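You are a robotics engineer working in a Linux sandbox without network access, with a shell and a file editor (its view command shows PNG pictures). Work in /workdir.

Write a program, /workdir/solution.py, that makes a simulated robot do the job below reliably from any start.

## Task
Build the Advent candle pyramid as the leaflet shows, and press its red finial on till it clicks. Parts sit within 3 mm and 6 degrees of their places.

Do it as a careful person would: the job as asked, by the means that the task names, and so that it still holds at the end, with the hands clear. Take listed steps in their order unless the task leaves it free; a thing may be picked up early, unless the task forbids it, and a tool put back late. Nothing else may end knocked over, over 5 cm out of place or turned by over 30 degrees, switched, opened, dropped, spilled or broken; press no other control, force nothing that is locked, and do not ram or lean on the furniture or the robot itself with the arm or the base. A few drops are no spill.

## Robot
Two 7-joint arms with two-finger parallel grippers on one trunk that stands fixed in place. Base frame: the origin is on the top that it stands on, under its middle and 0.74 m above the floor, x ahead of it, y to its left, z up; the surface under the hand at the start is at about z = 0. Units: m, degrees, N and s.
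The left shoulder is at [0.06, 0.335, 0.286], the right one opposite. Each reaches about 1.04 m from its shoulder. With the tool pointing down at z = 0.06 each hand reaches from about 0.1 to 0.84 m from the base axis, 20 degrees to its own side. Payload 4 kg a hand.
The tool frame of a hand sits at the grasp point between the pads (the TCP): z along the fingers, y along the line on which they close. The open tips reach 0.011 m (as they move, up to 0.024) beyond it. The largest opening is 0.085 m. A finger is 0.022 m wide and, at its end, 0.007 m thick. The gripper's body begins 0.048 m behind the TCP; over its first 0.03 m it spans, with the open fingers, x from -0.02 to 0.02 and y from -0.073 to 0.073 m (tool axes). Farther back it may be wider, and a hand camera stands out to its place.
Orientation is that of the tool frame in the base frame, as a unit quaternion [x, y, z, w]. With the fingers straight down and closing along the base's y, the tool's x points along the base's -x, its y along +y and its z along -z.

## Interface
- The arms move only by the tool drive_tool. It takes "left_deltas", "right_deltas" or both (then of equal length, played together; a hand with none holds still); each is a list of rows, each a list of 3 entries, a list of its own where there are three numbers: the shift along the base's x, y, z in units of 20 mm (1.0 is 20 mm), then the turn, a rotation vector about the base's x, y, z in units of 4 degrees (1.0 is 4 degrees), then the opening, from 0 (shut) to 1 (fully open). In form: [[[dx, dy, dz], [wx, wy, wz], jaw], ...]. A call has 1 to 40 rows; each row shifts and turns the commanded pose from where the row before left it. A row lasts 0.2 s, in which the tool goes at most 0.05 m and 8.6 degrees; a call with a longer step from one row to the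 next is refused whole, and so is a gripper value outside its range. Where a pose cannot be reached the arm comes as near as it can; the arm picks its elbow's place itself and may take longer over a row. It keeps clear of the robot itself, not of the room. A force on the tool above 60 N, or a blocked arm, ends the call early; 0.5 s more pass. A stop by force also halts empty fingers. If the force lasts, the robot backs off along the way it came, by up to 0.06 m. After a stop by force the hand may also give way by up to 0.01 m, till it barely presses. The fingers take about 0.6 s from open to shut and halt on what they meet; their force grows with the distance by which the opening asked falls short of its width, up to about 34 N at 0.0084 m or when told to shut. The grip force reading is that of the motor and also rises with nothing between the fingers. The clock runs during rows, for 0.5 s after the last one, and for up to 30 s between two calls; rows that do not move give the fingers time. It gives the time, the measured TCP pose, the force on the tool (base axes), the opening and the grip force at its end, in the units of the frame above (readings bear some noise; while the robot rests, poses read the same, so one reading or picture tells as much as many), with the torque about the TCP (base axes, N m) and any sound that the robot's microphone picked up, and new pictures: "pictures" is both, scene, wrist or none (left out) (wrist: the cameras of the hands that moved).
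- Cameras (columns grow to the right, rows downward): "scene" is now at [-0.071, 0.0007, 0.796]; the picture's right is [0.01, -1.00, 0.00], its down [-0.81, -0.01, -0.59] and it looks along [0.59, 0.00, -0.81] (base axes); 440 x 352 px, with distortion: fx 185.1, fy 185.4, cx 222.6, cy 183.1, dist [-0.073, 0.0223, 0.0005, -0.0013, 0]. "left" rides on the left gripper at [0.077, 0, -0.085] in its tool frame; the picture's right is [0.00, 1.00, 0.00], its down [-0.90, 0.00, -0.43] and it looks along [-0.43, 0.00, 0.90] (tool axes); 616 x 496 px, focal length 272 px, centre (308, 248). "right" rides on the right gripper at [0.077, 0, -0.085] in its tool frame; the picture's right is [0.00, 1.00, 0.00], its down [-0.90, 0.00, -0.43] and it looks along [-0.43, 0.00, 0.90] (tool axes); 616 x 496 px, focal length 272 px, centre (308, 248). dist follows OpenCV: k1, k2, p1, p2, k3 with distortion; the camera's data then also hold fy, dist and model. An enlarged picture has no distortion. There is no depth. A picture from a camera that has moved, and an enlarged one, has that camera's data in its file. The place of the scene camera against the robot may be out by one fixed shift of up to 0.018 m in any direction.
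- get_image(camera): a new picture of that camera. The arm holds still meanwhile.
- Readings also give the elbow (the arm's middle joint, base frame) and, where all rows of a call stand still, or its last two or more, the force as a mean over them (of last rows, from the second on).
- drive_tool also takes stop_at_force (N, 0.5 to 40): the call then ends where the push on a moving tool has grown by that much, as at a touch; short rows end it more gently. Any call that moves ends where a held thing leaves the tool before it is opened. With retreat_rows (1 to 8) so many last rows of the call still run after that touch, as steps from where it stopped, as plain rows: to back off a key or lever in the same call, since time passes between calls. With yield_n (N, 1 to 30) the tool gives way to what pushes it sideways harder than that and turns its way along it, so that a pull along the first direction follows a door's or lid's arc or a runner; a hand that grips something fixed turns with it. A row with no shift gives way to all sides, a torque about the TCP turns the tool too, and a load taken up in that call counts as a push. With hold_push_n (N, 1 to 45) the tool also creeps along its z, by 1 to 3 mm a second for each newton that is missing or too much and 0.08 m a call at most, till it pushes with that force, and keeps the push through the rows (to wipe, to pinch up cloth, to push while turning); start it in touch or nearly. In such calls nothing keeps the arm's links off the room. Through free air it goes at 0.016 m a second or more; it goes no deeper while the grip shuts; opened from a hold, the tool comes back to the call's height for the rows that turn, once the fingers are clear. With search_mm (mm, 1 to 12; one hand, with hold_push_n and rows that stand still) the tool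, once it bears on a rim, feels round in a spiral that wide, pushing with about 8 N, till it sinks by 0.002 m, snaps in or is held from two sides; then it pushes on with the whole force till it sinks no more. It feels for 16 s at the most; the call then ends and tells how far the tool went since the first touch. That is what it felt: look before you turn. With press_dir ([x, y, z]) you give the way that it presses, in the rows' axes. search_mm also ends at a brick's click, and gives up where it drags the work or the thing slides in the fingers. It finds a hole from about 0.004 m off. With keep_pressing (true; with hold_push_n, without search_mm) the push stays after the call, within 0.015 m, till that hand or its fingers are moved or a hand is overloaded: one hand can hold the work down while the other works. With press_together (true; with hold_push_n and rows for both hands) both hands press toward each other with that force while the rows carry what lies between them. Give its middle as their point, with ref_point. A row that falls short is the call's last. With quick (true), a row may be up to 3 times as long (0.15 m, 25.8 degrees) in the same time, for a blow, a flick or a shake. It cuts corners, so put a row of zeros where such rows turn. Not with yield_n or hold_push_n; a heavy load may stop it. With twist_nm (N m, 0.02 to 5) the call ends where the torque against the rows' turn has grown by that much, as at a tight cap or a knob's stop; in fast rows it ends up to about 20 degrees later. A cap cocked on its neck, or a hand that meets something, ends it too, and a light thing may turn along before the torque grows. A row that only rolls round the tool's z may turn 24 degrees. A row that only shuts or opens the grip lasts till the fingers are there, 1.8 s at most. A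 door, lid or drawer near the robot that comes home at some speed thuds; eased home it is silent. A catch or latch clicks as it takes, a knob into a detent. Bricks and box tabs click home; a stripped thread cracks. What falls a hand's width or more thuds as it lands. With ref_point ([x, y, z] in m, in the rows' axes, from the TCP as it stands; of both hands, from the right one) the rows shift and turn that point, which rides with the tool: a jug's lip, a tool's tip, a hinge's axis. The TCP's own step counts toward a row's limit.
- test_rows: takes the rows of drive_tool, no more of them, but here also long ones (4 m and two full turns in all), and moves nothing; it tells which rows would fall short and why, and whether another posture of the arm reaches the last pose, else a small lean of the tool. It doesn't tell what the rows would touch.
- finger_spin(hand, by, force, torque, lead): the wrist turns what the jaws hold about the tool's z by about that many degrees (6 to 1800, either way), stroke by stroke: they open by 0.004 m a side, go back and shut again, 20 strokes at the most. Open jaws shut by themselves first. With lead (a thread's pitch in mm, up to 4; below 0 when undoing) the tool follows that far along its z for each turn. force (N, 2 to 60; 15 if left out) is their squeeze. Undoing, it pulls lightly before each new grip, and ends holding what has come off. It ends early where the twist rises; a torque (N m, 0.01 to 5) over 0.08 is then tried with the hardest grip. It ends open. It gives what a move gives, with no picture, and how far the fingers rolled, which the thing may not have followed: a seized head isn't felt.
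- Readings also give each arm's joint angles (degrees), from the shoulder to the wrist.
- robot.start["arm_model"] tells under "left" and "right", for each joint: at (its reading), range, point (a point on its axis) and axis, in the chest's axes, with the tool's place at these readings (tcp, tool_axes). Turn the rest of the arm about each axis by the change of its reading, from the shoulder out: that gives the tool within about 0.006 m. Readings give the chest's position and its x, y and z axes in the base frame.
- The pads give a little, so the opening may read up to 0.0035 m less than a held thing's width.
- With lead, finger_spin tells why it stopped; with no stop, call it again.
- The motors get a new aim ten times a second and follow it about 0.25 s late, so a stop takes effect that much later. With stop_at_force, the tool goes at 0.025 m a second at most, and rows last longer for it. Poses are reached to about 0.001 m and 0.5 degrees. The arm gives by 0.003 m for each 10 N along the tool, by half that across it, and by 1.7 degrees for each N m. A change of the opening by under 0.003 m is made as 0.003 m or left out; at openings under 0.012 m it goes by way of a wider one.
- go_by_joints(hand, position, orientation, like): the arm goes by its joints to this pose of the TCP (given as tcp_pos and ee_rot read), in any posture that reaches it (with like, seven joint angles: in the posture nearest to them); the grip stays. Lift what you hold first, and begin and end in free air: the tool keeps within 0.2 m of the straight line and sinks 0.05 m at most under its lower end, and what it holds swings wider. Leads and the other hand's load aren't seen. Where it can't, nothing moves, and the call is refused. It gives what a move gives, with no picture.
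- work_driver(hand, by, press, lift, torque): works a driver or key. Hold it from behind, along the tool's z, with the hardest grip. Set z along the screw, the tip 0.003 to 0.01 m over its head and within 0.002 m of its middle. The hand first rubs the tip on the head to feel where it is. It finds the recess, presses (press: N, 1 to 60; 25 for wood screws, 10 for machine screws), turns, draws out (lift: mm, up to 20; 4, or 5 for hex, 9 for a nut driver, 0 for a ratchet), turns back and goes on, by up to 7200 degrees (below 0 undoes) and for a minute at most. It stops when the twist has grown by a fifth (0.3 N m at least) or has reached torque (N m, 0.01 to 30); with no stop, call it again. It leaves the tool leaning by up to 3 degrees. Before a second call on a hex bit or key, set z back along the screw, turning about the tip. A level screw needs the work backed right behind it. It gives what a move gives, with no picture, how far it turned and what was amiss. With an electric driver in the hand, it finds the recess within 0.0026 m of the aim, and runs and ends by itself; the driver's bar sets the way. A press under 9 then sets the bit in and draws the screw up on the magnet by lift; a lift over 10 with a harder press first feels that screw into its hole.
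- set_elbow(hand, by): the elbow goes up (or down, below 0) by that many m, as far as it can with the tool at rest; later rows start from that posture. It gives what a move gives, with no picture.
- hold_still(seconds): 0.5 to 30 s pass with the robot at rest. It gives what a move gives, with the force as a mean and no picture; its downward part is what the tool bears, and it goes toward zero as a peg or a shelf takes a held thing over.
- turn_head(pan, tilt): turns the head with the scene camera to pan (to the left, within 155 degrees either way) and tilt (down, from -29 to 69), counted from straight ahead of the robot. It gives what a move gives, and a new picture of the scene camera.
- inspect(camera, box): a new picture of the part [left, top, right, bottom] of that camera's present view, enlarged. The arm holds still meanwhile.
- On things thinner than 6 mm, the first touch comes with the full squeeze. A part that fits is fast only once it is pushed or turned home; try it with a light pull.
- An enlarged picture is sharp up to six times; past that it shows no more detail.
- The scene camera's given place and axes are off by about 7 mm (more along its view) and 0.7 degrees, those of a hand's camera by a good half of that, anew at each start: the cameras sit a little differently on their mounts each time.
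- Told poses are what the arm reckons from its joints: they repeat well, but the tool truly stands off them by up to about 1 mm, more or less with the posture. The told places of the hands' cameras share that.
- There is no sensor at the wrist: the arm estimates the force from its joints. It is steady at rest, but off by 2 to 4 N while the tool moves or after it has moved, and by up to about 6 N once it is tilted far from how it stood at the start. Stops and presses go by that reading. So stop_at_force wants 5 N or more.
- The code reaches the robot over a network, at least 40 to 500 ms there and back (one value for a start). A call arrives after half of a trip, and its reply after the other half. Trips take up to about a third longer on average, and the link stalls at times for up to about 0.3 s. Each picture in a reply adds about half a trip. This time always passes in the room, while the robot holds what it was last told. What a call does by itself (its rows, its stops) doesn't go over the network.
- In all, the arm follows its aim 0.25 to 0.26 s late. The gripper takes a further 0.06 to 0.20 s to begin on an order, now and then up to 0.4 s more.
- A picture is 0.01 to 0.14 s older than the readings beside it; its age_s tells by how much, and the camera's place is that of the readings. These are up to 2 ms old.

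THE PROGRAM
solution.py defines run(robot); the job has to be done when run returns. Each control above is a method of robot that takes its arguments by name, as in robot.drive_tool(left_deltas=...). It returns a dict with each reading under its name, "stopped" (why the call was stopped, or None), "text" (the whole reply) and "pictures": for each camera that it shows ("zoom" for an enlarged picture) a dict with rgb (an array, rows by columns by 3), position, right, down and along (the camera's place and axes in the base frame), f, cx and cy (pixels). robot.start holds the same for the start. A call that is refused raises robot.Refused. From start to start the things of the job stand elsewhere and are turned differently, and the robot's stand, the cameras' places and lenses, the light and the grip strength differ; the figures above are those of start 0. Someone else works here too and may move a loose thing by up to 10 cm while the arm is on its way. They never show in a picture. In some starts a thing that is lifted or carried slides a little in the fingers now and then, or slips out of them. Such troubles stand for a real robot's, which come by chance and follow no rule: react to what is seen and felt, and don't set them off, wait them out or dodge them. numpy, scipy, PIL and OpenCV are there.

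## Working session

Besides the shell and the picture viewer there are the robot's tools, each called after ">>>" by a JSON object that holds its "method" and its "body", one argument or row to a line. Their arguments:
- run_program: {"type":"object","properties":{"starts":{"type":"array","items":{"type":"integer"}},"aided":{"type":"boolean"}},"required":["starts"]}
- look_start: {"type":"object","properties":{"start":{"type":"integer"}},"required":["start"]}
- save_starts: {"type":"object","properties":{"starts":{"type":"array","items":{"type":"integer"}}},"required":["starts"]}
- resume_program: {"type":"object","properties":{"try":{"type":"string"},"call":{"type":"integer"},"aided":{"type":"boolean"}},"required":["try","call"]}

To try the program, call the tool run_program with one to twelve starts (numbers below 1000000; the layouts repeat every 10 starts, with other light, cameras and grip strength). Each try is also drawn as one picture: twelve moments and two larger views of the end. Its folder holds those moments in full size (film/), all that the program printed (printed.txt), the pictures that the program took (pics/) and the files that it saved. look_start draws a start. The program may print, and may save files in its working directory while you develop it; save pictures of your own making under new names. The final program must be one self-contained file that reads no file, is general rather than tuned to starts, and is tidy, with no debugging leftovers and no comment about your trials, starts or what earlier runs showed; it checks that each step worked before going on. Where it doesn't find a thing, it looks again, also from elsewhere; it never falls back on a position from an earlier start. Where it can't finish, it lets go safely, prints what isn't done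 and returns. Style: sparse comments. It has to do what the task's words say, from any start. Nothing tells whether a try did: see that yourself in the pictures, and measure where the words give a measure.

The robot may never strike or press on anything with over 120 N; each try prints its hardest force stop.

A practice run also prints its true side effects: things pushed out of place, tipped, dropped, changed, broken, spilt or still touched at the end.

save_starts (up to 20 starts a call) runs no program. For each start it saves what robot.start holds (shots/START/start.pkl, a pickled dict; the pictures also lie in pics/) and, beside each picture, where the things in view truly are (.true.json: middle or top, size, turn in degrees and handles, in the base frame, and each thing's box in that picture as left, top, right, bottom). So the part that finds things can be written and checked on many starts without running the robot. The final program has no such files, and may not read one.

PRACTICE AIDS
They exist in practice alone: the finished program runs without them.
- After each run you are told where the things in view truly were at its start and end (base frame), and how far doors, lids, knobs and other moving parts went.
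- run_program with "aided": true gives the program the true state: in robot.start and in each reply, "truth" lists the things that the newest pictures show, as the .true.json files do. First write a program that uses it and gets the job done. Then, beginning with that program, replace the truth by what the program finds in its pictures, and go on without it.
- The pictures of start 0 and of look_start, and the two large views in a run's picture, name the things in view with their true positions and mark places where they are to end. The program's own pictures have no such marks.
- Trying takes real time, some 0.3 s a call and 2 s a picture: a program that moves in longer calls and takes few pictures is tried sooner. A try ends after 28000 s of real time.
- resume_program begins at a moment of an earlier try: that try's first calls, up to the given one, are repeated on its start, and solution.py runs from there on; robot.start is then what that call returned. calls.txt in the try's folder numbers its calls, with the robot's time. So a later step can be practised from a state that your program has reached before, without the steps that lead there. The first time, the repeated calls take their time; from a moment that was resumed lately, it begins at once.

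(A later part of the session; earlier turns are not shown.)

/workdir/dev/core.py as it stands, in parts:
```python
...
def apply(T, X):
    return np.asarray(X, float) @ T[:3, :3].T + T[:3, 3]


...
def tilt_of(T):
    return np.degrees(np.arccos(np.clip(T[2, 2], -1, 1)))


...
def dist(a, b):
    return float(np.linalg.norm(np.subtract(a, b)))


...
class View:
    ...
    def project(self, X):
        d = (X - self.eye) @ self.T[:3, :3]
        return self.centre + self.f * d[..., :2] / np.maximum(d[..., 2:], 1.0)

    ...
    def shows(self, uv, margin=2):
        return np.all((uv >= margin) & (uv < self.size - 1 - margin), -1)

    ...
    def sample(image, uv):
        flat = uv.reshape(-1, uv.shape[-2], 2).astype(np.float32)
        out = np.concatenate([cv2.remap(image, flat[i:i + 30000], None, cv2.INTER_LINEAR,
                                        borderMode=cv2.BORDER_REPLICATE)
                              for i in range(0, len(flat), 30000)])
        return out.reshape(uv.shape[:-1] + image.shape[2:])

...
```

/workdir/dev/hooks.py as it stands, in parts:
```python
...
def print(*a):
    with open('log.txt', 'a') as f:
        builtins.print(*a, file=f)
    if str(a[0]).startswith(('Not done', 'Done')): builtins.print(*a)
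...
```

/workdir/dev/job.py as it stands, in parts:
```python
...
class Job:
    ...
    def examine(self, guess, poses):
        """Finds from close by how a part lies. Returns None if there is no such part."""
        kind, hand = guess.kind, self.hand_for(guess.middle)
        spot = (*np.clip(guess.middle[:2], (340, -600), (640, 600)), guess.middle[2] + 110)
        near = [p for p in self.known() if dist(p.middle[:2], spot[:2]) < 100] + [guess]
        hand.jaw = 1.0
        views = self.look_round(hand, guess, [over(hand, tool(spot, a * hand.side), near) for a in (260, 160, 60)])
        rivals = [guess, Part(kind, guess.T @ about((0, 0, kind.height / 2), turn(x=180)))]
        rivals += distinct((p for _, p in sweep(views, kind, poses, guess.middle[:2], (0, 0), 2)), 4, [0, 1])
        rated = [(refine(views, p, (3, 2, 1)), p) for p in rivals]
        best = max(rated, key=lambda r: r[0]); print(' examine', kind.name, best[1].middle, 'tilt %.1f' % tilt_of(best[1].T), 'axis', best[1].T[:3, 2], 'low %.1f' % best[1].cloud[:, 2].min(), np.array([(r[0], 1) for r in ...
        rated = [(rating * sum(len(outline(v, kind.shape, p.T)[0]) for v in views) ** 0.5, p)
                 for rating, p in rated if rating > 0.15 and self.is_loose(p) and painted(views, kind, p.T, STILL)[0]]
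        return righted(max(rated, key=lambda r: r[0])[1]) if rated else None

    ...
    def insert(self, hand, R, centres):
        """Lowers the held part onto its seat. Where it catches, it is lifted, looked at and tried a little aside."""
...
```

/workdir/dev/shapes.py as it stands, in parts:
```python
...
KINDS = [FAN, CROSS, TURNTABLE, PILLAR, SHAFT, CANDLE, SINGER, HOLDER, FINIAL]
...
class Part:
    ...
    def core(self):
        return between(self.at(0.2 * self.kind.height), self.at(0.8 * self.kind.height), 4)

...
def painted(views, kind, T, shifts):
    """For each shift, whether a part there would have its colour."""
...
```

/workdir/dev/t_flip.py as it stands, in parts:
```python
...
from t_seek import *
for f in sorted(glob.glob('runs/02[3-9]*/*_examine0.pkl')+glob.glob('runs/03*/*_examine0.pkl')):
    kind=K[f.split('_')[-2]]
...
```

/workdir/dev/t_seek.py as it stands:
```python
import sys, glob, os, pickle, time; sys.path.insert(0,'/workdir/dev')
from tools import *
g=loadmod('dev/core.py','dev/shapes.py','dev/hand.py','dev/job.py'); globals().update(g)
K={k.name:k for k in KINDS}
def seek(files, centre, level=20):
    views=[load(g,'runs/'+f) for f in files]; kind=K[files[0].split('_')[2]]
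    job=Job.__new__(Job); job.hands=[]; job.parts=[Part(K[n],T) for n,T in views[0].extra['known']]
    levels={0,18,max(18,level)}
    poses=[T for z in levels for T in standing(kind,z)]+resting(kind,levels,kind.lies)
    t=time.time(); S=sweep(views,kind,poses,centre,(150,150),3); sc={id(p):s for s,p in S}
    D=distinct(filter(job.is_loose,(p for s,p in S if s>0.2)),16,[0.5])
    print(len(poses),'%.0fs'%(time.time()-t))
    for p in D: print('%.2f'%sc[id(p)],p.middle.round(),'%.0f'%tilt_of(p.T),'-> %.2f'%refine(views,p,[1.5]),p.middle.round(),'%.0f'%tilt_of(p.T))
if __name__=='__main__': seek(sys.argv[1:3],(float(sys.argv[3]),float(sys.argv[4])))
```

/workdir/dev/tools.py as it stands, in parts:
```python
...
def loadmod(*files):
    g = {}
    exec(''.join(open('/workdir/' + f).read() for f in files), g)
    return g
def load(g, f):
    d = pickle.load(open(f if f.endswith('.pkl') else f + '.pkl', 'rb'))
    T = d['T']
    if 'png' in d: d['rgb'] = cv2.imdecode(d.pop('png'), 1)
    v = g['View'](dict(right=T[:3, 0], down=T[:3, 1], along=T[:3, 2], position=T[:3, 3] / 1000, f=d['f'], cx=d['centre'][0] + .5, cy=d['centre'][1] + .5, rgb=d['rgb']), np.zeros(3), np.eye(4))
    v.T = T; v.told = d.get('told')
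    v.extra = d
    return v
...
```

```bash
cd /workdir && cat dev/t_ex.py dev/t_paint.py; ls runs/031_start606 | head -150 | tr '\n' ' '; grep -n "examine\|seek\|Trouble\|DROP" runs/031_start606/log.txt | cut -c1-260 | head -40
```

```text
import sys, glob, os, time, re; sys.path.insert(0,'/workdir/dev')
from tools import *
g=loadmod('dev/core.py','dev/shapes.py','dev/hand.py'); globals().update(g)
K={k.name:k for k in KINDS}
def cube(n): return np.array(sorted(product(range(-n,n+1),repeat=3),key=np.linalg.norm),float)
def refine(views, kind, T, hidden=None, blurs=(3,2,1)):
    middle=(0,0,kind.height/2)
    for blur in blurs:
        step=np.degrees(blur/max(kind.height/2,kind.radius))
        turns=[step*a for a in cube(1) if kind.radius>40 or not a[2]]
        for _ in range(8):
            before=T
            T,score=search(views,kind.shape,[T@about(middle,turn(*a)) for a in turns],blur*cube(2)/1.5,blur,hidden)
            if np.allclose(T,before): break
    T,share=fit(views,kind.shape,T,(2,2,2,3,3,3),hidden=hidden)
    return score*share,T,score,share
def distinct(found,count,apart):
    best=[]
    for score,part in found:
        if len(best)<count and all(max(dist(part.at(z),p.at(z)) for z in (0,part.kind.height))>apart for p in best): best.append(part)
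    return best
if __name__=='__main__':
  ims=[]
  for p in sys.argv[1:]:
    views=[load(g,f) for f in sorted(glob.glob('runs/'+p+'*.pkl'))]; k=K[p.split('_')[2]]; T=views[0].extra['pose']
    t0=time.time(); mid=Part(k,T).middle
    poses=[T for z in (0,18) for T in standing(k,z)+lying(k,z)]
    found=sweep(views,k,poses,mid[:2],(0,0),2); t1=time.time()
    res=[refine(views,k,c.T) for c in [Part(k,T)]+distinct(found,4,12)]
    print(p,'%.0f+%.0fs'%(t1-t0,time.time()-t1),' | '.join('%.2f(%.2f) t%.0f'%(r[0],r[2],tilt_of(r[1])) for r in res))
    T=max(res,key=lambda r:r[0])[1]
    ims.append(cat([draw(g,v,[(k.shape,T)],k=.55) for v in views]))
  cv2.imwrite('v/sv.png',vcat(ims[:4]))
import sys,glob; sys.path.insert(0,'/workdir/dev')
from t_seek import *
import collections
S=collections.defaultdict(list)
def add(name,views,kind,T):
    L,a,b=np.median(np.concatenate([v.sample(v.lab,v.project(apply(T,kind.spots))[None])[0] for v in views]),0)
    S[name].append((L,np.hypot(a,b),np.hypot(a,b)/(L+16),np.degrees(np.arctan2(b,a))))
for f in sorted(glob.glob('runs/02[456]_*/*_measure.pkl')):
    n=f.split('_')[-2]
    v=load(g,f); add(n,[v],K[n],v.extra['pose'])
for f in sorted(glob.glob('runs/02[346]_*/*_offered0.pkl')):
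    n=f.split('_')[-2]
    v=load(g,f); add(n+' off',[v],K[n],v.extra['pose'])
for f in sorted(glob.glob('runs/027_*/*tray_*1.pkl')):
    v=load(g,f)
    for name,p in (('table',(380,0,0)),('tray',apply(v.extra['pose'],(0,-90,0)))):
        uv=v.project(np.array([p if name=='tray' else (450,np.sign(v.eye[1])*165,0)],float)); L,a,b=v.sample(v.lab,uv[None])[0,0]; S[name].append((L,np.hypot(a,b),np.hypot(a,b)/(L+16),np.degrees(np.arctan2(b,a))))
for k,r in S.items():
    q=np.percentile(r,[0,2,50,98,100],axis=0)
    print('%-11s %4d L'%(k,len(r)),q[:,0].round(),'C',q[:,1].round(),'S',q[:,2].round(2),'h',q[:,3].round())
003_base.pkl 020_base.pkl 040_tray_right0.pkl 040_tray_right1.pkl 040_tray_right2.pkl 047_tray_left0.pkl 047_tray_left1.pkl 047_tray_left2.pkl 050_holder_measure.pkl 052_holder_measure.pkl 064_holder_seat.pkl 065_holder_grip.pkl 072_holder_measure.pkl 074_holder_measure.pkl 076_holder_measure.pkl 084_holder_seat.pkl 085_holder_grip.pkl 092_holder_measure.pkl 094_holder_measure.pkl 096_holder_measure.pkl 106_holder_seat.pkl 107_holder_grip.pkl 116_holder_measure.pkl 118_holder_measure.pkl 120_holder_measure.pkl 128_holder_seat.pkl 129_holder_grip.pkl 138_holder_measure.pkl 140_turntable_measure.pkl 142_turntable_measure.pkl 150_turntable_seat.pkl 152_turntable_grip.pkl 161_turntable_measure.pkl 163_singer_measure.pkl 165_singer_measure.pkl 173_singer_seat.pkl 174_singer_grip.pkl 181_turntable_turn.pkl 182_singer_measure.pkl 184_singer_measure.pkl 186_singer_measure.pkl 197_base.pkl 198_turntable_turn.pkl 200_singer_measure.pkl 202_holder_measure.pkl 204_holder_measure.pkl 206_holder_measure.pkl 208_holder_measure.pkl 210_singer_seek.pkl 212_singer_seek.pkl 218_singer_examine0.pkl 218_singer_examine1.pkl 218_singer_examine2.pkl 224_singer_examine0.pkl 224_singer_examine1.pkl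 224_singer_examine2.pkl 230_singer_examine0.pkl 230_singer_examine1.pkl 230_singer_examine2.pkl 236_singer_examine0.pkl 236_singer_examine1.pkl 236_singer_examine2.pkl 238_singer_seek.pkl 240_singer_seek.pkl 246_singer_examine0.pkl 246_singer_examine1.pkl 246_singer_examine2.pkl 252_singer_examine0.pkl 252_singer_examine1.pkl 252_singer_examine2.pkl 258_singer_examine0.pkl 258_singer_examine1.pkl 258_singer_examine2.pkl 260_singer_seek.pkl 262_singer_seek.pkl 268_singer_examine0.pkl 268_singer_examine1.pkl 268_singer_examine2.pkl 274_singer_examine0.pkl 274_singer_examine1.pkl 274_singer_examine2.pkl 280_singer_examine0.pkl 280_singer_examine1.pkl 280_singer_examine2.pkl 290_singer_examine0.pkl 290_singer_examine1.pkl 290_singer_examine2.pkl 292_singer_seek.pkl 294_singer_seek.pkl 300_singer_examine0.pkl 300_singer_examine1.pkl 300_singer_examine2.pkl 302_singer_seek.pkl 304_singer_seek.pkl 310_singer_examine0.pkl 310_singer_examine1.pkl 310_singer_examine2.pkl 316_singer_examine0.pkl 316_singer_examine1.pkl 316_singer_examine2.pkl 322_singer_examine0.pkl 322_singer_examine1.pkl 322_singer_examine2.pkl 328_singer_examine0.pkl 328_singer_examine1.pkl 328_singer_examine2.pkl 331_singer_seek.pkl 333_singer_seek.pkl 339_singer_examine0.pkl 339_singer_examine1.pkl 339_singer_examine2.pkl 341_singer_seek.pkl 343_singer_seek.pkl 349_singer_examine0.pkl 349_singer_examine1.pkl 349_singer_examine2.pkl 355_singer_examine0.pkl 355_singer_examine1.pkl 355_singer_examine2.pkl 361_singer_examine0.pkl 361_singer_examine1.pkl 361_singer_examine2.pkl 367_singer_examine0.pkl 367_singer_examine1.pkl 367_singer_examine2.pkl 370_singer_seek.pkl 372_singer_seek.pkl 378_singer_examine0.pkl 378_singer_examine1.pkl 378_singer_examine2.pkl 384_singer_examine0.pkl 384_singer_examine1.pkl 384_singer_examine2.pkl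 387_singer_seek.pkl 389_singer_seek.pkl 395_singer_examine0.pkl 395_singer_examine1.pkl 395_singer_examine2.pkl 397_singer_seek.pkl 399_singer_seek.pkl 405_singer_examine0.pkl 405_singer_examine1.pkl 405_singer_examine2.pkl 411_singer_examine0.pkl 411_singer_examine1.pkl 411_singer_examine2.pkl 417_singer_examine0.pkl 417_singer_examine1.pkl 417_singer_examine2.pkl 423_singer_examine0.pkl 89:DROP singer row 10 [544.3 -73.4 143.3]
91:Trouble: the singer slipped out of the fingers
99: seek [544.2  -73.45] 22s 491,-101,30:0.34 497,-97,19:0.15 497,-97,20:0.15 475,-114,17:0.10 561,-19,14:0.09 610,13,7:0.09 561,-19,14:0.08 476,-115,20:0.07
100: examine singer [ 491.65 -101.37   29.66] tilt 92.3 axis [ 0.86  0.51 -0.04] low 20.1 [0.31 1.   0.05 1.   0.31 1.   0.05 1.   0.05 1.   0.05 1.  ]
101: examine singer [ 491.67 -101.33   29.76] tilt 92.3 axis [ 0.86  0.51 -0.04] low 20.3 [0.05 1.   0.06 1.   0.06 1.   0.32 1.   0.32 1.   0.06 1.  ]
102: examine singer [ 491.61 -101.47   29.51] tilt 92.3 axis [ 0.86  0.51 -0.04] low 20.0 [0.05 1.   0.04 1.   0.31 1.   0.07 1.   0.3  1.   0.06 1.  ]
104: examine singer [ 491.39 -101.31   29.19] tilt 92.3 axis [ 0.86  0.5  -0.04] low 19.7 [0.3  1.   0.06 1.   0.06 1.   0.3  1.   0.05 1.   0.3  1.  ]
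105: seek [ 491.61 -101.47] 23s 500,-97,21:0.17 484,-105,35:0.12 589,0,24:0.10 480,-102,42:0.09 587,0,33:0.09 557,-38,7:0.09 558,-38,8:0.08 511,-63,24:0.07
106: examine singer [ 491.69 -101.23   29.6 ] tilt 92.5 axis [ 0.86  0.51 -0.04] low 20.2 [0.05 1.   0.05 1.   0.33 1.   0.33 1.   0.06 1.   0.05 1.  ]
107: examine singer [ 491.5  -101.26   29.14] tilt 92.1 axis [ 0.86  0.51 -0.04] low 19.6 [0.02 1.   0.04 1.   0.34 1.   0.06 1.   0.06 1.   0.35 1.  ]
108: examine singer [566.08 -39.42  55.89] tilt 0.1 axis [-0.  0.  1.] low 25.4 [0.01 1.   0.03 1.   0.45 1.   0.07 1.   0.1  1.   0.03 1.  ]
109: seek [ 491.61 -101.47] 102s 490,-101,30:0.34 533,-33,35:0.22 490,29,39:0.22 476,-93,82:0.14 548,-64,87:0.14 473,-110,30:0.12 497,25,18:0.10 548,-44,74:0.09
110: examine singer [ 491.41 -101.29   29.62] tilt 92.1 axis [ 0.86  0.51 -0.04] low 20.1 [0.03 1.   0.02 1.   0.3  1.   0.05 1.   0.05 1.   0.07 1.  ]
111: examine singer [566.04 -39.39  55.53] tilt 0.2 axis [0. 0. 1.] low 25.0 [0.03 1.   0.03 1.   0.47 1.   0.47 1.   0.02 1.   0.03 1.  ]
112: examine singer [ 491.43 -101.23   29.68] tilt 92.1 axis [ 0.86  0.51 -0.04] low 20.1 [0.05 1.   0.06 1.   0.29 1.   0.05 1.   0.05 1.   0.06 1.  ]
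116: examine singer [ 497.73 -110.63   29.59] tilt 92.1 axis [ 0.88  0.47 -0.04] low 20.0 [0.3  1.   0.05 1.   0.05 1.   0.05 1.   0.05 1.   0.29 1.  ]
117: seek [ 496.43 -109.89] 26s 497,-110,28:0.35 490,-115,26:0.12 557,-36,3:0.09 587,2,26:0.09 557,-34,6:0.09 588,3,25:0.09 478,-108,12:0.07 493,-61,17:0.06
118: examine singer [565.86 -39.51  55.74] tilt 0.1 axis [ 0. -0.  1.] low 25.2 [0.02 1.   0.02 1.   0.49 1.   0.07 1.   0.03 1.   0.02 1.  ]
119: seek [ 496.43 -109.89] 113s 496,-110,29:0.32 535,-36,34:0.18 479,-118,29:0.14 479,-118,29:0.14 549,-64,86:0.12 549,-44,76:0.12 481,-102,91:0.09 489,-121,71:0.08
120: examine singer [ 497.53 -110.65   29.34] tilt 92.0 axis [ 0.88  0.47 -0.03] low 19.7 [0.05 1.   0.06 1.   0.33 1.   0.05 1.   0.05 1.   0.05 1.  ]
121: examine singer [565.87 -39.63  55.62] tilt 0.2 axis [-0. -0.  1.] low 25.1 [0.02 1.   0.02 1.   0.48 1.   0.17 1.   0.02 1.   0.02 1.  ]
122: examine singer [565.76 -39.59  55.63] tilt 0.4 axis [0.01 0.   1.  ] low 25.1 [0.02 1.   0.03 1.   0.48 1.   0.09 1.   0.03 1.   0.02 1.  ]
123: examine singer [ 497.66 -110.64   29.35] tilt 91.6 axis [ 0.88  0.47 -0.03] low 19.5 [0.03 1.   0.02 1.   0.33 1.   0.06 1.   0.07 1.   0.33 1.  ]
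124: seek (540, 0) 30s 496,-111,27:0.41 562,-49,39:0.13 477,-120,31:0.12 476,-120,30:0.12 477,-121,26:0.12 494,-111,31:0.12 536,175,40:0.09 564,-44,30:0.09
125: examine singer [526.31 176.96  75.84] tilt 11.6 axis [-0.08 -0.18  0.98] low 45.6 [0.01 1.   0.02 1.   0.04 1.   0.03 1.   0.03 1.   0.02 1.  ]
126: seek (540, 330) 29s 534,337,23:0.22 605,265,23:0.22 605,265,22:0.21 534,335,25:0.20 352,379,28:0.10 599,420,22:0.10 377,339,59:0.09 408,427,14:0.09
127: examine singer [530.68 327.22  10.71] tilt 159.0 axis [-0.17 -0.31 -0.93] low -13.5 [0.04 1.   0.05 1.   0.01 1.   0.01 1.   0.02 1.   0.01 1.  ]
128: examine singer [605.02 259.69  10.37] tilt 162.8 axis [ 0.02 -0.3  -0.96] low -13.9 [0.04 1.   0.05 1.   0.02 1.   0.03 1.   0.03 1.   0.03 1.  ]
129: examine singer [342.93 358.14  15.15] tilt 90.6 axis [ 0.14 -0.99 -0.01] low 5.0 [0.03 1.   0.01 1.   0.03 1.   0.03 1.   0.03 1.   0.04 1.  ]
130: examine singer [382.69 344.96  82.16] tilt 155.9 axis [ 0.33  0.25 -0.91] low 58.3 [0.05 1.   0.05 1.   0.04 1.   0.03 1.   0.03 1.   0.03 1.  ]
131: seek (540, -330) 23s 606,-518,8:0.15 635,-159,40:0.11 633,-179,64:0.07 630,-382,16:0.06 495,-146,-1:0.05 459,-150,35:0.04 453,-140,20:0.03 426,-175,30:0.03
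132: examine singer [ 605.84 -528.43    1.92] tilt 147.0 axis [ 0.12 -0.53 -0.84] low -20.8 [0.   1.   0.01 1.   0.   1.   0.   1.   0.   1.   0.   1.  ]
133: examine singer [ 632.08 -125.25   -2.86] tilt 103.0 axis [ 0.97 -0.12 -0.23] low -15.0 [0.01 1.   0.01 1.   0.01 1.   0.01 1.   0.01 1.   0.02 1.  ]
134: seek (330, 0) 29s 496,41,8:0.08 286,128,23:0.06 303,178,40:0.05 417,-72,8:0.05 416,-69,0:0.05 494,-64,23:0.05 441,-121,-6:0.05 489,63,18:0.05
135: examine singer [492.64  38.4   18.88] tilt 22.4 axis [-0.19 -0.33  0.92] low -10.1 [0.03 1.   0.14 1.   0.09 1.   0.04 1.   0.03 1.   0.04 1.  ]
136: seek (330, 330) 31s 468,265,20:0.19 465,268,36:0.18 427,409,18:0.12 434,291,29:0.11 436,287,20:0.10 394,284,23:0.10 394,284,23:0.10 451,368,22:0.08
137: examine singer [471.33 275.66   9.96] tilt 160.5 axis [ 0.17  0.29 -0.94] low -14.3 [0.04 1.   0.04 1.   0.04 1.   0.04 1.   0.03 1.   0.03 1.  ]
138: examine singer [467.3  272.44  16.74] tilt 13.2 axis [-0.19 -0.12  0.97] low -13.4 [0.06 1.   0.05 1.   0.04 1.   0.04 1.   0.03 1.   0.03 1.  ]
139: examine singer [428.62 415.22  38.6 ] tilt 5.9 axis [-0.07 -0.08  0.99] low 8.1 [0.03 1.   0.02 1.   0.03 1.   0.03 1.   0.03 1.   0.03 1.  ]
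140: examine singer [452.98 294.59  25.69] tilt 149.3 axis [ 0.38  0.35 -0.86] low 2.5 [0.04 1.   0.04 1.   0.04 1.   0.04 1.   0.04 1.   0.02 1.  ]
```

```bash
cd /workdir && cat dev/core.py
```

```text
from dataclasses import dataclass, replace
from functools import cached_property, partial
from itertools import chain, product

import cv2
import numpy as np
from scipy.ndimage import maximum_filter1d
from scipy.optimize import least_squares
from scipy.spatial.distance import cdist
from scipy.spatial.transform import Rotation

# All lengths are in millimetres, all angles in degrees.
DOWN = np.diag([-1.0, 1.0, -1.0])
STILL = np.zeros((1, 3))


class Trouble(Exception):
    """A step did not work, and is worth another look."""


class Slip(Trouble):
    """A part has fallen, and may have upset others."""


class Impasse(Exception):
    """The job cannot be finished."""


# ---------------------------------------------------------------- geometry

def turn(x=0.0, y=0.0, z=0.0):
    return Rotation.from_rotvec([x, y, z], degrees=True).as_matrix()


def rotvec(R):
    return Rotation.from_matrix(R).as_rotvec(degrees=True)


def frame(p=(0, 0, 0), R=None):
    T = np.eye(4)
    T[:3, 3] = p
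    if R is not None:
        T[:3, :3] = R
    return T


def upright(x, y, z, yaw=0.0):
    return frame((x, y, z), turn(z=yaw))


def screw(x):
    return frame(x[:3], turn(*x[3:6]))


def about(point, R):
    return frame(point, R) @ frame(np.negative(point))


def apply(T, X):
    return np.asarray(X, float) @ T[:3, :3].T + T[:3, 3]


def inv(T):
    return frame(-T[:3, :3].T @ T[:3, 3], T[:3, :3].T)


def yaw_of(T):
    return np.degrees(np.arctan2(T[1, 0] - T[0, 1], T[0, 0] + T[1, 1]))


def tilt_of(T):
    return np.degrees(np.arccos(np.clip(T[2, 2], -1, 1)))


def wrap(a, period=360.0):
    return (a + period / 2) % period - period / 2


def polar(r, a):
    return r * np.array([np.cos(np.radians(a)), np.sin(np.radians(a))])


def bearing(v):
    return np.degrees(np.arctan2(v[1], v[0]))


def dist(a, b):
    return float(np.linalg.norm(np.subtract(a, b)))


def between(a, b, step):
    return np.linspace(a, b, int(dist(a, b) / step) + 2)


def circle(r, count, z, start=0.0):
    return [(*polar(r, start + 360 * k / count), z) for k in range(count)]


# ---------------------------------------------------------------- pictures

LENS = frame((77, 0, -85), turn(y=-25.5) @ turn(z=90))


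class View:
    def __init__(self, picture, tcp, mount):
        u, _, v = np.linalg.svd(np.stack([picture[k] for k in ("right", "down", "along")], 1))
        self.told = frame(tcp, u @ v @ LENS[:3, :3].T) @ LENS
        self.T = self.told @ mount
        self.f = picture["f"]
        self.centre = np.array([picture["cx"], picture["cy"]]) - 0.5
        self.rgb = np.asarray(picture["rgb"], np.float32)
        self.size = np.array(self.rgb.shape[1::-1])
        self.lab = cv2.GaussianBlur(cv2.cvtColor(self.rgb / 255, cv2.COLOR_RGB2Lab), (0, 0), 0.8)
        self.fields = {}

    @property
    def eye(self):
        return self.T[:3, 3]

    def project(self, X):
        d = (X - self.eye) @ self.T[:3, :3]
        return self.centre + self.f * d[..., :2] / np.maximum(d[..., 2:], 1.0)

    def scale(self, X):
        """Pixels per millimetre at X."""
        return self.f / np.maximum((X - self.eye) @ self.T[:3, 2], 1.0)

    def on_level(self, uv, z):
        ray = np.append((np.asarray(uv) - self.centre) / self.f, 1) @ self.T[:3, :3].T
        return self.eye + ray * (z - self.eye[2]) / ray[2]

    def shows(self, uv, margin=2):
        return np.all((uv >= margin) & (uv < self.size - 1 - margin), -1)

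    @staticmethod
    def sample(image, uv):
        flat = uv.reshape(-1, uv.shape[-2], 2).astype(np.float32)
        out = np.concatenate([cv2.remap(image, flat[i:i + 30000], None, cv2.INTER_LINEAR,
                                        borderMode=cv2.BORDER_REPLICATE)
                              for i in range(0, len(flat), 30000)])
        return out.reshape(uv.shape[:-1] + image.shape[2:])

    def field(self, blur):
        """Edge direction as a doubled angle, of a length that saturates with the contrast."""
        blur = max(0.5, round(blur * 2) / 2)
        if blur not in self.fields:
            lab = cv2.GaussianBlur(self.lab, (0, 0), blur * 0.6)
            gx = cv2.Sobel(lab, cv2.CV_32F, 1, 0, scale=0.125)
            gy = cv2.Sobel(lab, cv2.CV_32F, 0, 1, scale=0.125)
            J = np.dstack([(gx * gx - gy * gy).sum(2), 2 * (gx * gy).sum(2), (gx * gx + gy * gy).sum(2)])
            J = cv2.GaussianBlur(J, (0, 0), blur * 0.6)
            field = J[..., :2] / (J[..., 2:] + (2.5 / (1 + 0.4 * blur)) ** 2)
            field[[0, -1]] = field[:, [0, -1]] = 0
            self.fields[blur] = np.ascontiguousarray(field)
        return self.fields[blur]


class Shape:
    """A turned solid, given by its (radius, height) profile, with further rings and lines on it."""

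    def __init__(self, profile=(), rings=(), lines=(), gap=1.0):
        self.profile = np.array(profile, float).reshape(-1, 2)
        self.rings, self.lines, self.gap = rings, lines, gap
        if len(self.profile):
            self.low = self.profile[:, 1].min() - 1
            cells = np.round((self.profile - [0, self.low]) * 10).astype(np.int32)
            self.solid = np.zeros(cells.max(0)[::-1] + 10, np.uint8)
            cv2.fillPoly(self.solid, [cells], 1)
        self.cloud = np.array([p for a, b in zip(self.profile, self.profile[1:]) for r, z in between(a, b, 6)
                               for p in circle(r, int(r) + 1, z)]
                              + [p for a, b in lines for p in between(a, b, 6)])

    def hides(self, X, eye):
        if not len(self.profile):
            return np.zeros(len(X), bool)
        ray = eye - X
        ray /= np.linalg.norm(ray, axis=1, keepdims=True)
        P = X[:, None] + ray[:, None] * np.geomspace(0.7, 120, 60)[:, None]
        r = np.minimum(np.hypot(P[..., 0], P[..., 1]) * 10 + 2, self.solid.shape[1] - 1)
        z = np.clip((P[..., 2] - self.low) * 10 + 1, 0, self.solid.shape[0] - 1)
        return self.solid[z.astype(int), r.astype(int)].any(1)

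    def edges(self, eye, coarse=1.0):
        """Points and directions of the edges that an eye at this place sees."""
        gap = self.gap * coarse
        points, tangents = [], []

        def ring(x, y, z, r):
            a = np.linspace(0, 2 * np.pi, int(np.clip(2 * np.pi * r / gap, 10, 90)), endpoint=False)
            out = np.stack([np.cos(a), np.sin(a), 0 * a], 1)
            return [x, y, z] + r * out, np.stack([-np.sin(a), np.cos(a), 0 * a], 1), out

        def line(a, b):
            length = dist(a, b)
            n = int(length / gap)
            if n:
                points.append(a + np.outer((np.arange(n) + 0.5) / n, b - a))
                tangents.append(np.tile((b - a) / length, (n, 1)))

        run = np.diff(self.profile, axis=0)
        normals = run[:, ::-1] * [1, -1] / np.linalg.norm(run, axis=1, keepdims=True)
        reach, toward = np.hypot(*eye[:2]) + 1e-6, np.arctan2(eye[1], eye[0])
        for i, (nr, nz) in enumerate(normals):
            (r, z), (r2, z2) = self.profile[i:i + 2]
            if i and r > 0.5:
                X, D, out = ring(0, 0, z, r)
                faces = [((n[0] * out + [0, 0, n[1]]) * (eye - X)).sum(1) > 0 for n in normals[i - 1:i + 1]]
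                keep = faces[0] != faces[1]
                if normals[i - 1] @ normals[i] < 0.3:
                    keep |= faces[0]
                points.append(X[keep])
                tangents.append(D[keep])
            if nr > 0.1:
                c = (nr * r - nz * (eye[2] - z)) / (nr * reach)
                if abs(c) < 1:
                    for a in toward + np.arccos(c) * np.array([1, -1]):
                        line(np.array([r * np.cos(a), r * np.sin(a), z]),
                             np.array([r2 * np.cos(a), r2 * np.sin(a), z2]))
        for spec in self.rings:
            X, D, _ = ring(*spec)
            points.append(X)
            tangents.append(D)
        for a, b in self.lines:
            line(np.array(a, float), np.array(b, float))
        X, D = np.concatenate(points), np.concatenate(tangents)
        seen = ~self.hides(X, eye)
        return X[seen], D[seen]


class Group:
    """Several shapes, each at its pose."""

    def __init__(self, members):
        self.members = members

    def edges(self, eye, coarse=1.0):
        points, tangents = [], []
        for i, (shape, T) in enumerate(self.members):
            X, D = shape.edges(apply(inv(T), eye), coarse)
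            X, D = apply(T, X), D @ T[:3, :3].T
            for other, U in self.members[:i] + self.members[i + 1:]:
                seen = ~other.hides(apply(inv(U), X), apply(inv(U), eye))
                X, D = X[seen], D[seen]
            points.append(X)
            tangents.append(D)
        return np.concatenate(points), np.concatenate(tangents)


def outline(view, shape, T, coarse=1.0, hidden=None):
    """The shape's edges in the picture: points in the room, their pixels and the normals there."""
    X, D = shape.edges(apply(inv(T), view.eye), coarse)
    X, D = apply(T, X), D @ T[:3, :3].T
    if hidden is not None:
        seen = ~hidden(X, view)
        X, D = X[seen], D[seen]
    uv = view.project(X)
    along = view.project(X + 0.1 * D) - uv
    along /= np.linalg.norm(along, axis=1, keepdims=True) + 1e-9
    return X, uv, along[:, ::-1] * [1, -1]


def match(view, shape, T, shifts, blur, hidden=None):
    """How well the picture's edges run along the shape's, for each shift of it."""
    X, _, n = outline(view, shape, T, max(1.0, blur), hidden)
    if len(X) < 8:
        return np.zeros(len(shifts))
    X, n = (a[::len(a) // 700 + 1] for a in (X, n))
    field = view.field(blur * view.scale(T[:3, 3]))
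    doubled = np.stack([n[:, 0] ** 2 - n[:, 1] ** 2, 2 * n[:, 0] * n[:, 1]], 1)
    return np.concatenate([(view.sample(field, view.project(X + shifts[i:i + 600, None])) * doubled).sum(2).mean(1)
                           for i in range(0, len(shifts), 600)])


def grid(radius, step):
    s = np.arange(-(radius // step), radius // step + 1) * step
    g = np.stack(np.meshgrid(s, s, [0.0]), -1).reshape(-1, 3)
    return g[np.linalg.norm(g, axis=1) <= radius + 1e-6]


def cube(count, step):
    return step * np.array(sorted(product(range(-count, count + 1), repeat=3), key=np.linalg.norm), float)


def spun(T, yaws):
    return [T @ upright(0, 0, 0, yaw) for yaw in yaws]


def search(views, shape, poses, shifts, blur, hidden=None):
    best = poses[0], -1.0
    for T in poses:
        score = np.mean([match(v, shape, T, shifts, blur, hidden) for v in views], 0)
        if score.max() > best[1]:
            best = frame(shifts[score.argmax()]) @ T, float(score.max())
    return best


def find_edges(view, X, uv, n, reach):
    """For each point, how far along its normal the picture has an edge (pixels), and how surely."""
    scale = view.scale(X)
    span = np.maximum(reach * scale, 2.0)
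    s = np.linspace(-1, 1, 25) * span[:, None]
    side = n[:, ::-1] * [1, -1] * np.maximum(0.3 * scale, 1.0)[:, None]
    P = uv[:, None] + s[..., None] * n[:, None]
    half = np.maximum(span / 12, 1.0)[:, None, None] * n[:, None]
    step = sum(view.sample(view.lab, P + half + k * side[:, None])
               - view.sample(view.lab, P - half + k * side[:, None]) for k in (-1, 0, 1)) / 3
    g = np.linalg.norm(step, axis=2)
    peak = np.zeros_like(g)
    peak[:, 1:-1] = g[:, 1:-1] * ((g[:, 1:-1] >= g[:, :-2]) & (g[:, 1:-1] >= g[:, 2:]))
    k = np.clip((np.sqrt(peak) * np.exp(-np.linspace(-1, 1, 25) ** 2)).argmax(1), 1, 23)
    i = np.arange(len(k))
    a, b, c = g[i, k - 1], g[i, k], g[i, k + 1]
    offset = s[i, k] + np.clip((a - c) / (2 * (a - 2 * b + c) - 1e-6), -0.5, 0.5) * span / 12
    sure = peak[i, k] ** 2 / (peak[i, k] ** 2 + 9.0)
    return offset, sure * view.shows(uv)


def fit(views, shape, T, slack, reaches=(2.0, 1.2, 0.8, 0.6), hidden=None):
    """Fits the shape's pose to the edges. Slack says how far each of its six coordinates may stray.
    Returns the pose and the share of the outline that lies on edges."""
    slack, prior, share = np.asarray(slack, float), T, 0.0
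    for reach in reaches:
        rows, errors, weights, widths = [], [], [], []
        for view in views:
            X, uv, n = outline(view, shape, T, hidden=hidden)
            seen = view.shows(uv)
            X, uv, n = X[seen], uv[seen], n[seen]
            if len(X) < 8:
                continue
            offset, sure = find_edges(view, X, uv, n, reach)
            scale = view.scale(X)
            moves = [np.tile(e, (len(X), 1)) for e in np.eye(3)]
            moves += [np.radians(np.cross(e, X - T[:3, 3])) for e in np.eye(3)]
            rows.append(np.stack([((view.project(X + 0.01 * m) - uv) * n).sum(1) * 100 / scale for m in moves], 1))
            errors.append(offset / scale)
            weights.append(sure)
            widths.append(np.maximum(reach / 4, 0.4 / scale))
        if not rows:
            return T, 0.0
        J, e, sure, width = map(np.concatenate, (rows, errors, weights, widths))
        strayed = np.append(T[:3, 3] - prior[:3, 3], rotvec(T[:3, :3] @ prior[:3, :3].T))
        stiff, x = 1 / np.maximum(slack, 1e-4) ** 2, np.zeros(6)
        for _ in range(6):
            w = sure / (1 + ((e - J @ x) / width) ** 2) ** 2 / 0.3 ** 2
            x = np.linalg.solve(J.T @ (J * w[:, None]) + np.diag(stiff), J.T @ (w * e) - stiff * strayed)
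        T = frame(T[:3, 3] + x[:3], turn(*x[3:]) @ T[:3, :3])
        share = float(np.mean(sure * (np.abs(e - J @ x) < 1.7 * width)))
    return T, share
```

```bash
cd /workdir && cat dev/tools.py dev/t_seek.py | head -70; cat > dev/t_paint2.py <<'EOF'
import sys,glob,re,os; sys.path.insert(0,'/workdir/dev')
from tools import *
g=loadmod('dev/core.py','dev/shapes.py','dev/hand.py'); globals().update(g)
K={k.name:k for k in KINDS}
for d in sorted(glob.glob('runs/'+sys.argv[1])):
    if not os.path.exists(d+'/log.txt'): continue
    lines=[l for l in open(d+'/log.txt') if l.startswith(' examine')]
    files=sorted(glob.glob(d+'/*_examine0.pkl'), key=lambda f:int(os.path.basename(f).split('_')[0]))
    if len(lines)!=len(files): print(d,len(lines),len(files)); continue
    last=None
    for l,f in zip(lines,files):
        r=max(float(x) for x in l.rsplit('[',1)[1].strip(']\n').split()[::2])
        if r<0.15: continue
        views=[load(g,f.replace('examine0','examine%d'%k)) for k in range(3)]
        kind=K[os.path.basename(f).split('_')[1]]; T=views[0].extra['pose']; mid=Part(kind,T).middle
        if last is not None and dist(last,mid)<3: continue
        last=mid
        X=apply(T,kind.spots)[None]
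        px=[v.project(X) for v in views]
        L,a,b=np.median(np.concatenate([v.sample(v.lab,uv) for v,uv in zip(views,px)],1),1)[0]
        print(d[5:],os.path.basename(f)[:-13],'%.2f'%r,mid.round(),'t%.0f'%tilt_of(T),'L%.0f h%.0f s%.2f'%(L,np.degrees(np.arctan2(b,a)),np.hypot(a,b)/(L+16)),'' if painted(views,kind,T,np.zeros((1,3)))[0] else 'REJECTED',[round(float(v.shows(uv).mean()),1) for v,uv in zip(views,px) if v.shows(uv).mean()<1] or '')
EOF
python3 dev/t_paint2.py '031*'
```

```text
import pickle, sys, cv2, numpy as np
np.set_printoptions(precision=2, suppress=True, linewidth=200)
def loadmod(*files):
    g = {}
    exec(''.join(open('/workdir/' + f).read() for f in files), g)
    return g
def load(g, f):
    d = pickle.load(open(f if f.endswith('.pkl') else f + '.pkl', 'rb'))
    T = d['T']
    if 'png' in d: d['rgb'] = cv2.imdecode(d.pop('png'), 1)
    v = g['View'](dict(right=T[:3, 0], down=T[:3, 1], along=T[:3, 2], position=T[:3, 3] / 1000, f=d['f'], cx=d['centre'][0] + .5, cy=d['centre'][1] + .5, rgb=d['rgb']), np.zeros(3), np.eye(4))
    v.T = T; v.told = d.get('told')
    v.extra = d
    return v
def rectify(v, axis, z0, z1, w, k, t=None):
    a = np.array([axis[0], axis[1], 0.])
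    n = a - v.eye; n[2] = 0; n /= np.linalg.norm(n)
    if t is None: t = np.array([n[1], -n[0], 0])
    s = np.arange(-w * k, w * k) / k; z = np.arange(z1 * k, z0 * k, -1) / k
    X = a + s[None, :, None] * t + z[:, None, None] * np.array([0, 0, 1.])
    im = cv2.remap(v.rgb, v.project(X).astype('f4'), None, cv2.INTER_CUBIC)[..., ::-1]
    im = np.clip(255 * (np.maximum(im, 0) / 255.) ** 0.75, 0, 255).astype('u1').copy()
    for zi in range(z0, z1):
        if zi % (5 if k > 5 else 10) == 0:
            y = int((z1 - zi) * k); cv2.line(im, (0, y), (20 if zi % 10 == 0 else 10, y), (255, 255, 0), 1)
            if zi % 10 == 0: cv2.putText(im, str(zi), (22, y + 4), 0, 0.4, (255, 255, 0), 1)
    for si in range(-w, w + 1):
        if si % (5 if k > 5 else 10) == 0:
            x = int((si + w) * k); cv2.line(im, (x, 0), (x, 24 if si == 0 else 10), (255, 255, 0), 1); cv2.line(im, (x, im.shape[0] - (24 if si == 0 else 10)), (x, im.shape[0]), (255, 255, 0), 1)
    return im
def cat(ims):
    H = max(i.shape[0] for i in ims)
    return np.hstack([np.pad(i, ((0, H - i.shape[0]), (0, 4), (0, 0))) for i in ims])
def vcat(ims):
    W = max(i.shape[1] for i in ims)
    return np.vstack([np.pad(i, ((0, 4), (0, W - i.shape[1]), (0, 0))) for i in ims])
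def draw(g, v, items, k=1, hidden=None, label=None):
    im = cv2.resize(v.rgb.astype('u1')[..., ::-1], None, fx=k, fy=k, interpolation=cv2.INTER_CUBIC).copy()
    for shape, T in items:
        _, uv, _ = g['outline'](v, shape, T, hidden=hidden)
        for p in (uv + .5) * k - .5:
            cv2.circle(im, tuple(np.round(np.clip(p, -1e4, 1e4) * 16).astype(int).tolist()), 12, (0, 255, 0), -1, cv2.LINE_AA, 4)
    if label: cv2.putText(im, label, (4, 16), 0, 0.5, (255, 255, 0), 1)
    return im
import sys, glob, os, pickle, time; sys.path.insert(0,'/workdir/dev')
from tools import *
g=loadmod('dev/core.py','dev/shapes.py','dev/hand.py','dev/job.py'); globals().update(g)
K={k.name:k for k in KINDS}
def seek(files, centre, level=20):
    views=[load(g,'runs/'+f) for f in files]; kind=K[files[0].split('_')[2]]
    job=Job.__new__(Job); job.hands=[]; job.parts=[Part(K[n],T) for n,T in views[0].extra['known']]
    levels={0,18,max(18,level)}
    poses=[T for z in levels for T in standing(kind,z)]+resting(kind,levels,kind.lies)
    t=time.time(); S=sweep(views,kind,poses,centre,(150,150),3); sc={id(p):s for s,p in S}
    D=distinct(filter(job.is_loose,(p for s,p in S if s>0.2)),16,[0.5])
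    print(len(poses),'%.0fs'%(time.time()-t))
    for p in D: print('%.2f'%sc[id(p)],p.middle.round(),'%.0f'%tilt_of(p.T),'-> %.2f'%refine(views,p,[1.5]),p.middle.round(),'%.0f'%tilt_of(p.T))
if __name__=='__main__': seek(sys.argv[1:3],(float(sys.argv[3]),float(sys.argv[4])))
031_start600 332_candle 0.49 [408. 133.  28.] t180 L38 h38 s1.15  
031_start600 607_finial 0.59 [575. 183.  19.] t178 L32 h37 s1.23  
031_start601 479_shaft 0.40 [ 543. -131.   33.] t70 L75 h87 s0.39  
031_start601 485_singer 0.26 [569. -74.  41.] t93 L34 h-74 s0.32  [0.8]
031_start601 563_singer 0.55 [589. -48.  56.] t0 L65 h79 s0.09  
031_start601 573_singer 0.29 [569. -73.  41.] t93 L32 h-75 s0.43 REJECTED 
031_start601 585_shaft 0.54 [ 542. -131.   33.] t71 L76 h88 s0.39  
031_start601 621_shaft 0.44 [ 571. -160.    8.] t90 L68 h83 s0.43  
031_start601 627_singer 0.55 [589. -48.  56.] t0 L66 h79 s0.09  
031_start601 637_singer 0.29 [567. -72.  41.] t93 L34 h-75 s0.36  
031_start601 643_singer 0.54 [589. -48.  56.] t0 L60 h73 s0.09  
031_start601 653_singer 0.33 [567. -72.  40.] t93 L32 h-74 s0.38 REJECTED 
031_start601 699_singer 0.44 [589. -48.  55.] t0 L62 h79 s0.08  
031_start601 709_singer 0.31 [567. -72.  41.] t93 L34 h-74 s0.38 REJECTED 
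031_start601 731_singer 0.51 [537. -27.  56.] t0 L67 h78 s0.09  
031_start601 761_singer 0.50 [589. -48.  56.] t0 L64 h80 s0.08  
031_start601 771_singer 0.31 [567. -72.  41.] t92 L33 h-74 s0.43 REJECTED 
031_start601 799_singer 0.57 [589. -48.  56.] t0 L76 h82 s0.07  
031_start601 811_singer 0.34 [567. -72.  41.] t92 L34 h-74 s0.42 REJECTED 
031_start602 281_candle 0.62 [414. 131.   6.] t90 L43 h34 s1.05  
031_start602 585_cross 0.48 [520.  27.  45.] t170 L47 h53 s0.42  
031_start602 603_singer 0.26 [579.  -0.  39.] t94 L41 h-60 s0.25  
031_start602 620_singer 0.26 [565. -69.  35.] t110 L27 h-69 s0.75 REJECTED 
031_start602 633_singer 0.25 [579.  -0.  39.] t93 L42 h-69 s0.21  
031_start602 644_singer 0.24 [613. -44.  34.] t107 L22 h-61 s0.57 REJECTED 
031_start602 651_singer 0.21 [579.   0.  39.] t93 L52 h-32 s0.09  [0.8]
031_start602 676_singer 0.30 [564. -69.  34.] t109 L24 h-70 s0.78 REJECTED 
031_start603 505_pillar 0.40 [ 558. -111.   31.] t94 L73 h84 s0.45  
031_start603 555_pillar 0.52 [ 561. -100.   32.] t86 L70 h85 s0.44  
031_start603 591_pillar 0.36 [ 558. -110.   31.] t94 L69 h84 s0.44  
031_start604 441_pillar 0.42 [301.  17.   7.] t90 L74 h83 s0.46  
031_start604 491_pillar 0.58 [313.  -5.   8.] t90 L72 h88 s0.43  
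031_start604 659_cross 0.15 [ 507. -184.   54.] t109 L46 h79 s0.42 REJECTED 
031_start605 528_cross 0.59 [497.  82.  18.] t11 L55 h59 s0.35  
031_start605 652_finial 0.20 [453. -87.  43.] t8 L29 h40 s1.21  
031_start605 664_finial 0.19 [ 562. -123.   44.] t14 L28 h40 s1.24  
031_start605 670_finial 0.18 [596. -15.  45.] t12 L38 h40 s1.12  
031_start605 682_finial 0.19 [ 561. -123.   43.] t7 L28 h40 s1.26  
031_start605 699_finial 0.67 [676. 238.   7.] t117 L49 h34 s0.97  
031_start606 218_singer 0.31 [ 492. -101.   30.] t92 L26 h-73 s0.58 REJECTED 
031_start606 258_singer 0.45 [566. -39.  56.] t0 L20 h47 s0.14  
031_start606 268_singer 0.30 [ 491. -101.   30.] t92 L31 h-72 s0.45 REJECTED 
031_start606 274_singer 0.47 [566. -39.  56.] t0 L55 h76 s0.11  
031_start606 280_singer 0.29 [ 491. -101.   30.] t92 L28 h-67 s0.36  
031_start606 290_singer 0.30 [ 498. -111.   30.] t92 L28 h-72 s0.50 REJECTED 
031_start606 300_singer 0.49 [566. -40.  56.] t0 L21 h-29 s0.14  
031_start606 310_singer 0.33 [ 498. -111.   29.] t92 L29 h-70 s0.40 REJECTED 
031_start606 316_singer 0.48 [566. -40.  56.] t0 L55 h72 s0.11  
031_start606 328_singer 0.33 [ 498. -111.   29.] t92 L30 h-73 s0.46 REJECTED 
031_start607 414_pillar 0.54 [ 549. -185.    7.] t90 L74 h81 s0.47  
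031_start607 583_cross 0.55 [491. 159.  29.] t170 L45 h52 s0.58  
031_start607 592_cross 0.60 [491. 161.  19.] t10 L46 h52 s0.56  
031_start608 581_fan 0.47 [378.  27.  24.] t8 L69 h82 s0.50  
031_start609 321_candle 0.64 [516. 368.  43.] t180 L27 h38 s1.20  
031_start609 525_shaft 0.40 [469. -95.  32.] t71 L71 h83 s0.48  
031_start609 537_shaft 0.15 [276. -92.   8.] t88 L75 h77 s0.13 REJECTED 
031_start609 549_shaft 0.40 [469. -95.  33.] t71 L71 h83 s0.47  
031_start609 573_shaft 0.21 [469. -93.  26.] t82 L73 h83 s0.45  
031_start609 589_singer 0.28 [470.  -9.  39.] t93 L36 h-58 s0.22  
031_start609 848_shaft 0.52 [ 465. -101.   33.] t70 L74 h84 s0.45  
031_start609 889_shaft 0.45 [342.  22.   7.] t90 L71 h84 s0.42  
031_start610 123_holder 0.41 [587. -93.  35.] t34 L52 h76 s0.82  
031_start610 1022_singer 0.32 [501. -82.  29.] t93 L34 h-34 s0.10  
031_start611 177_turntable 0.55 [ 452. -311.   42.] t0 L72 h88 s0.40  
031_start611 235_singer 0.33 [ 639. -182.    9.] t93 L28 h-69 s0.36  
```

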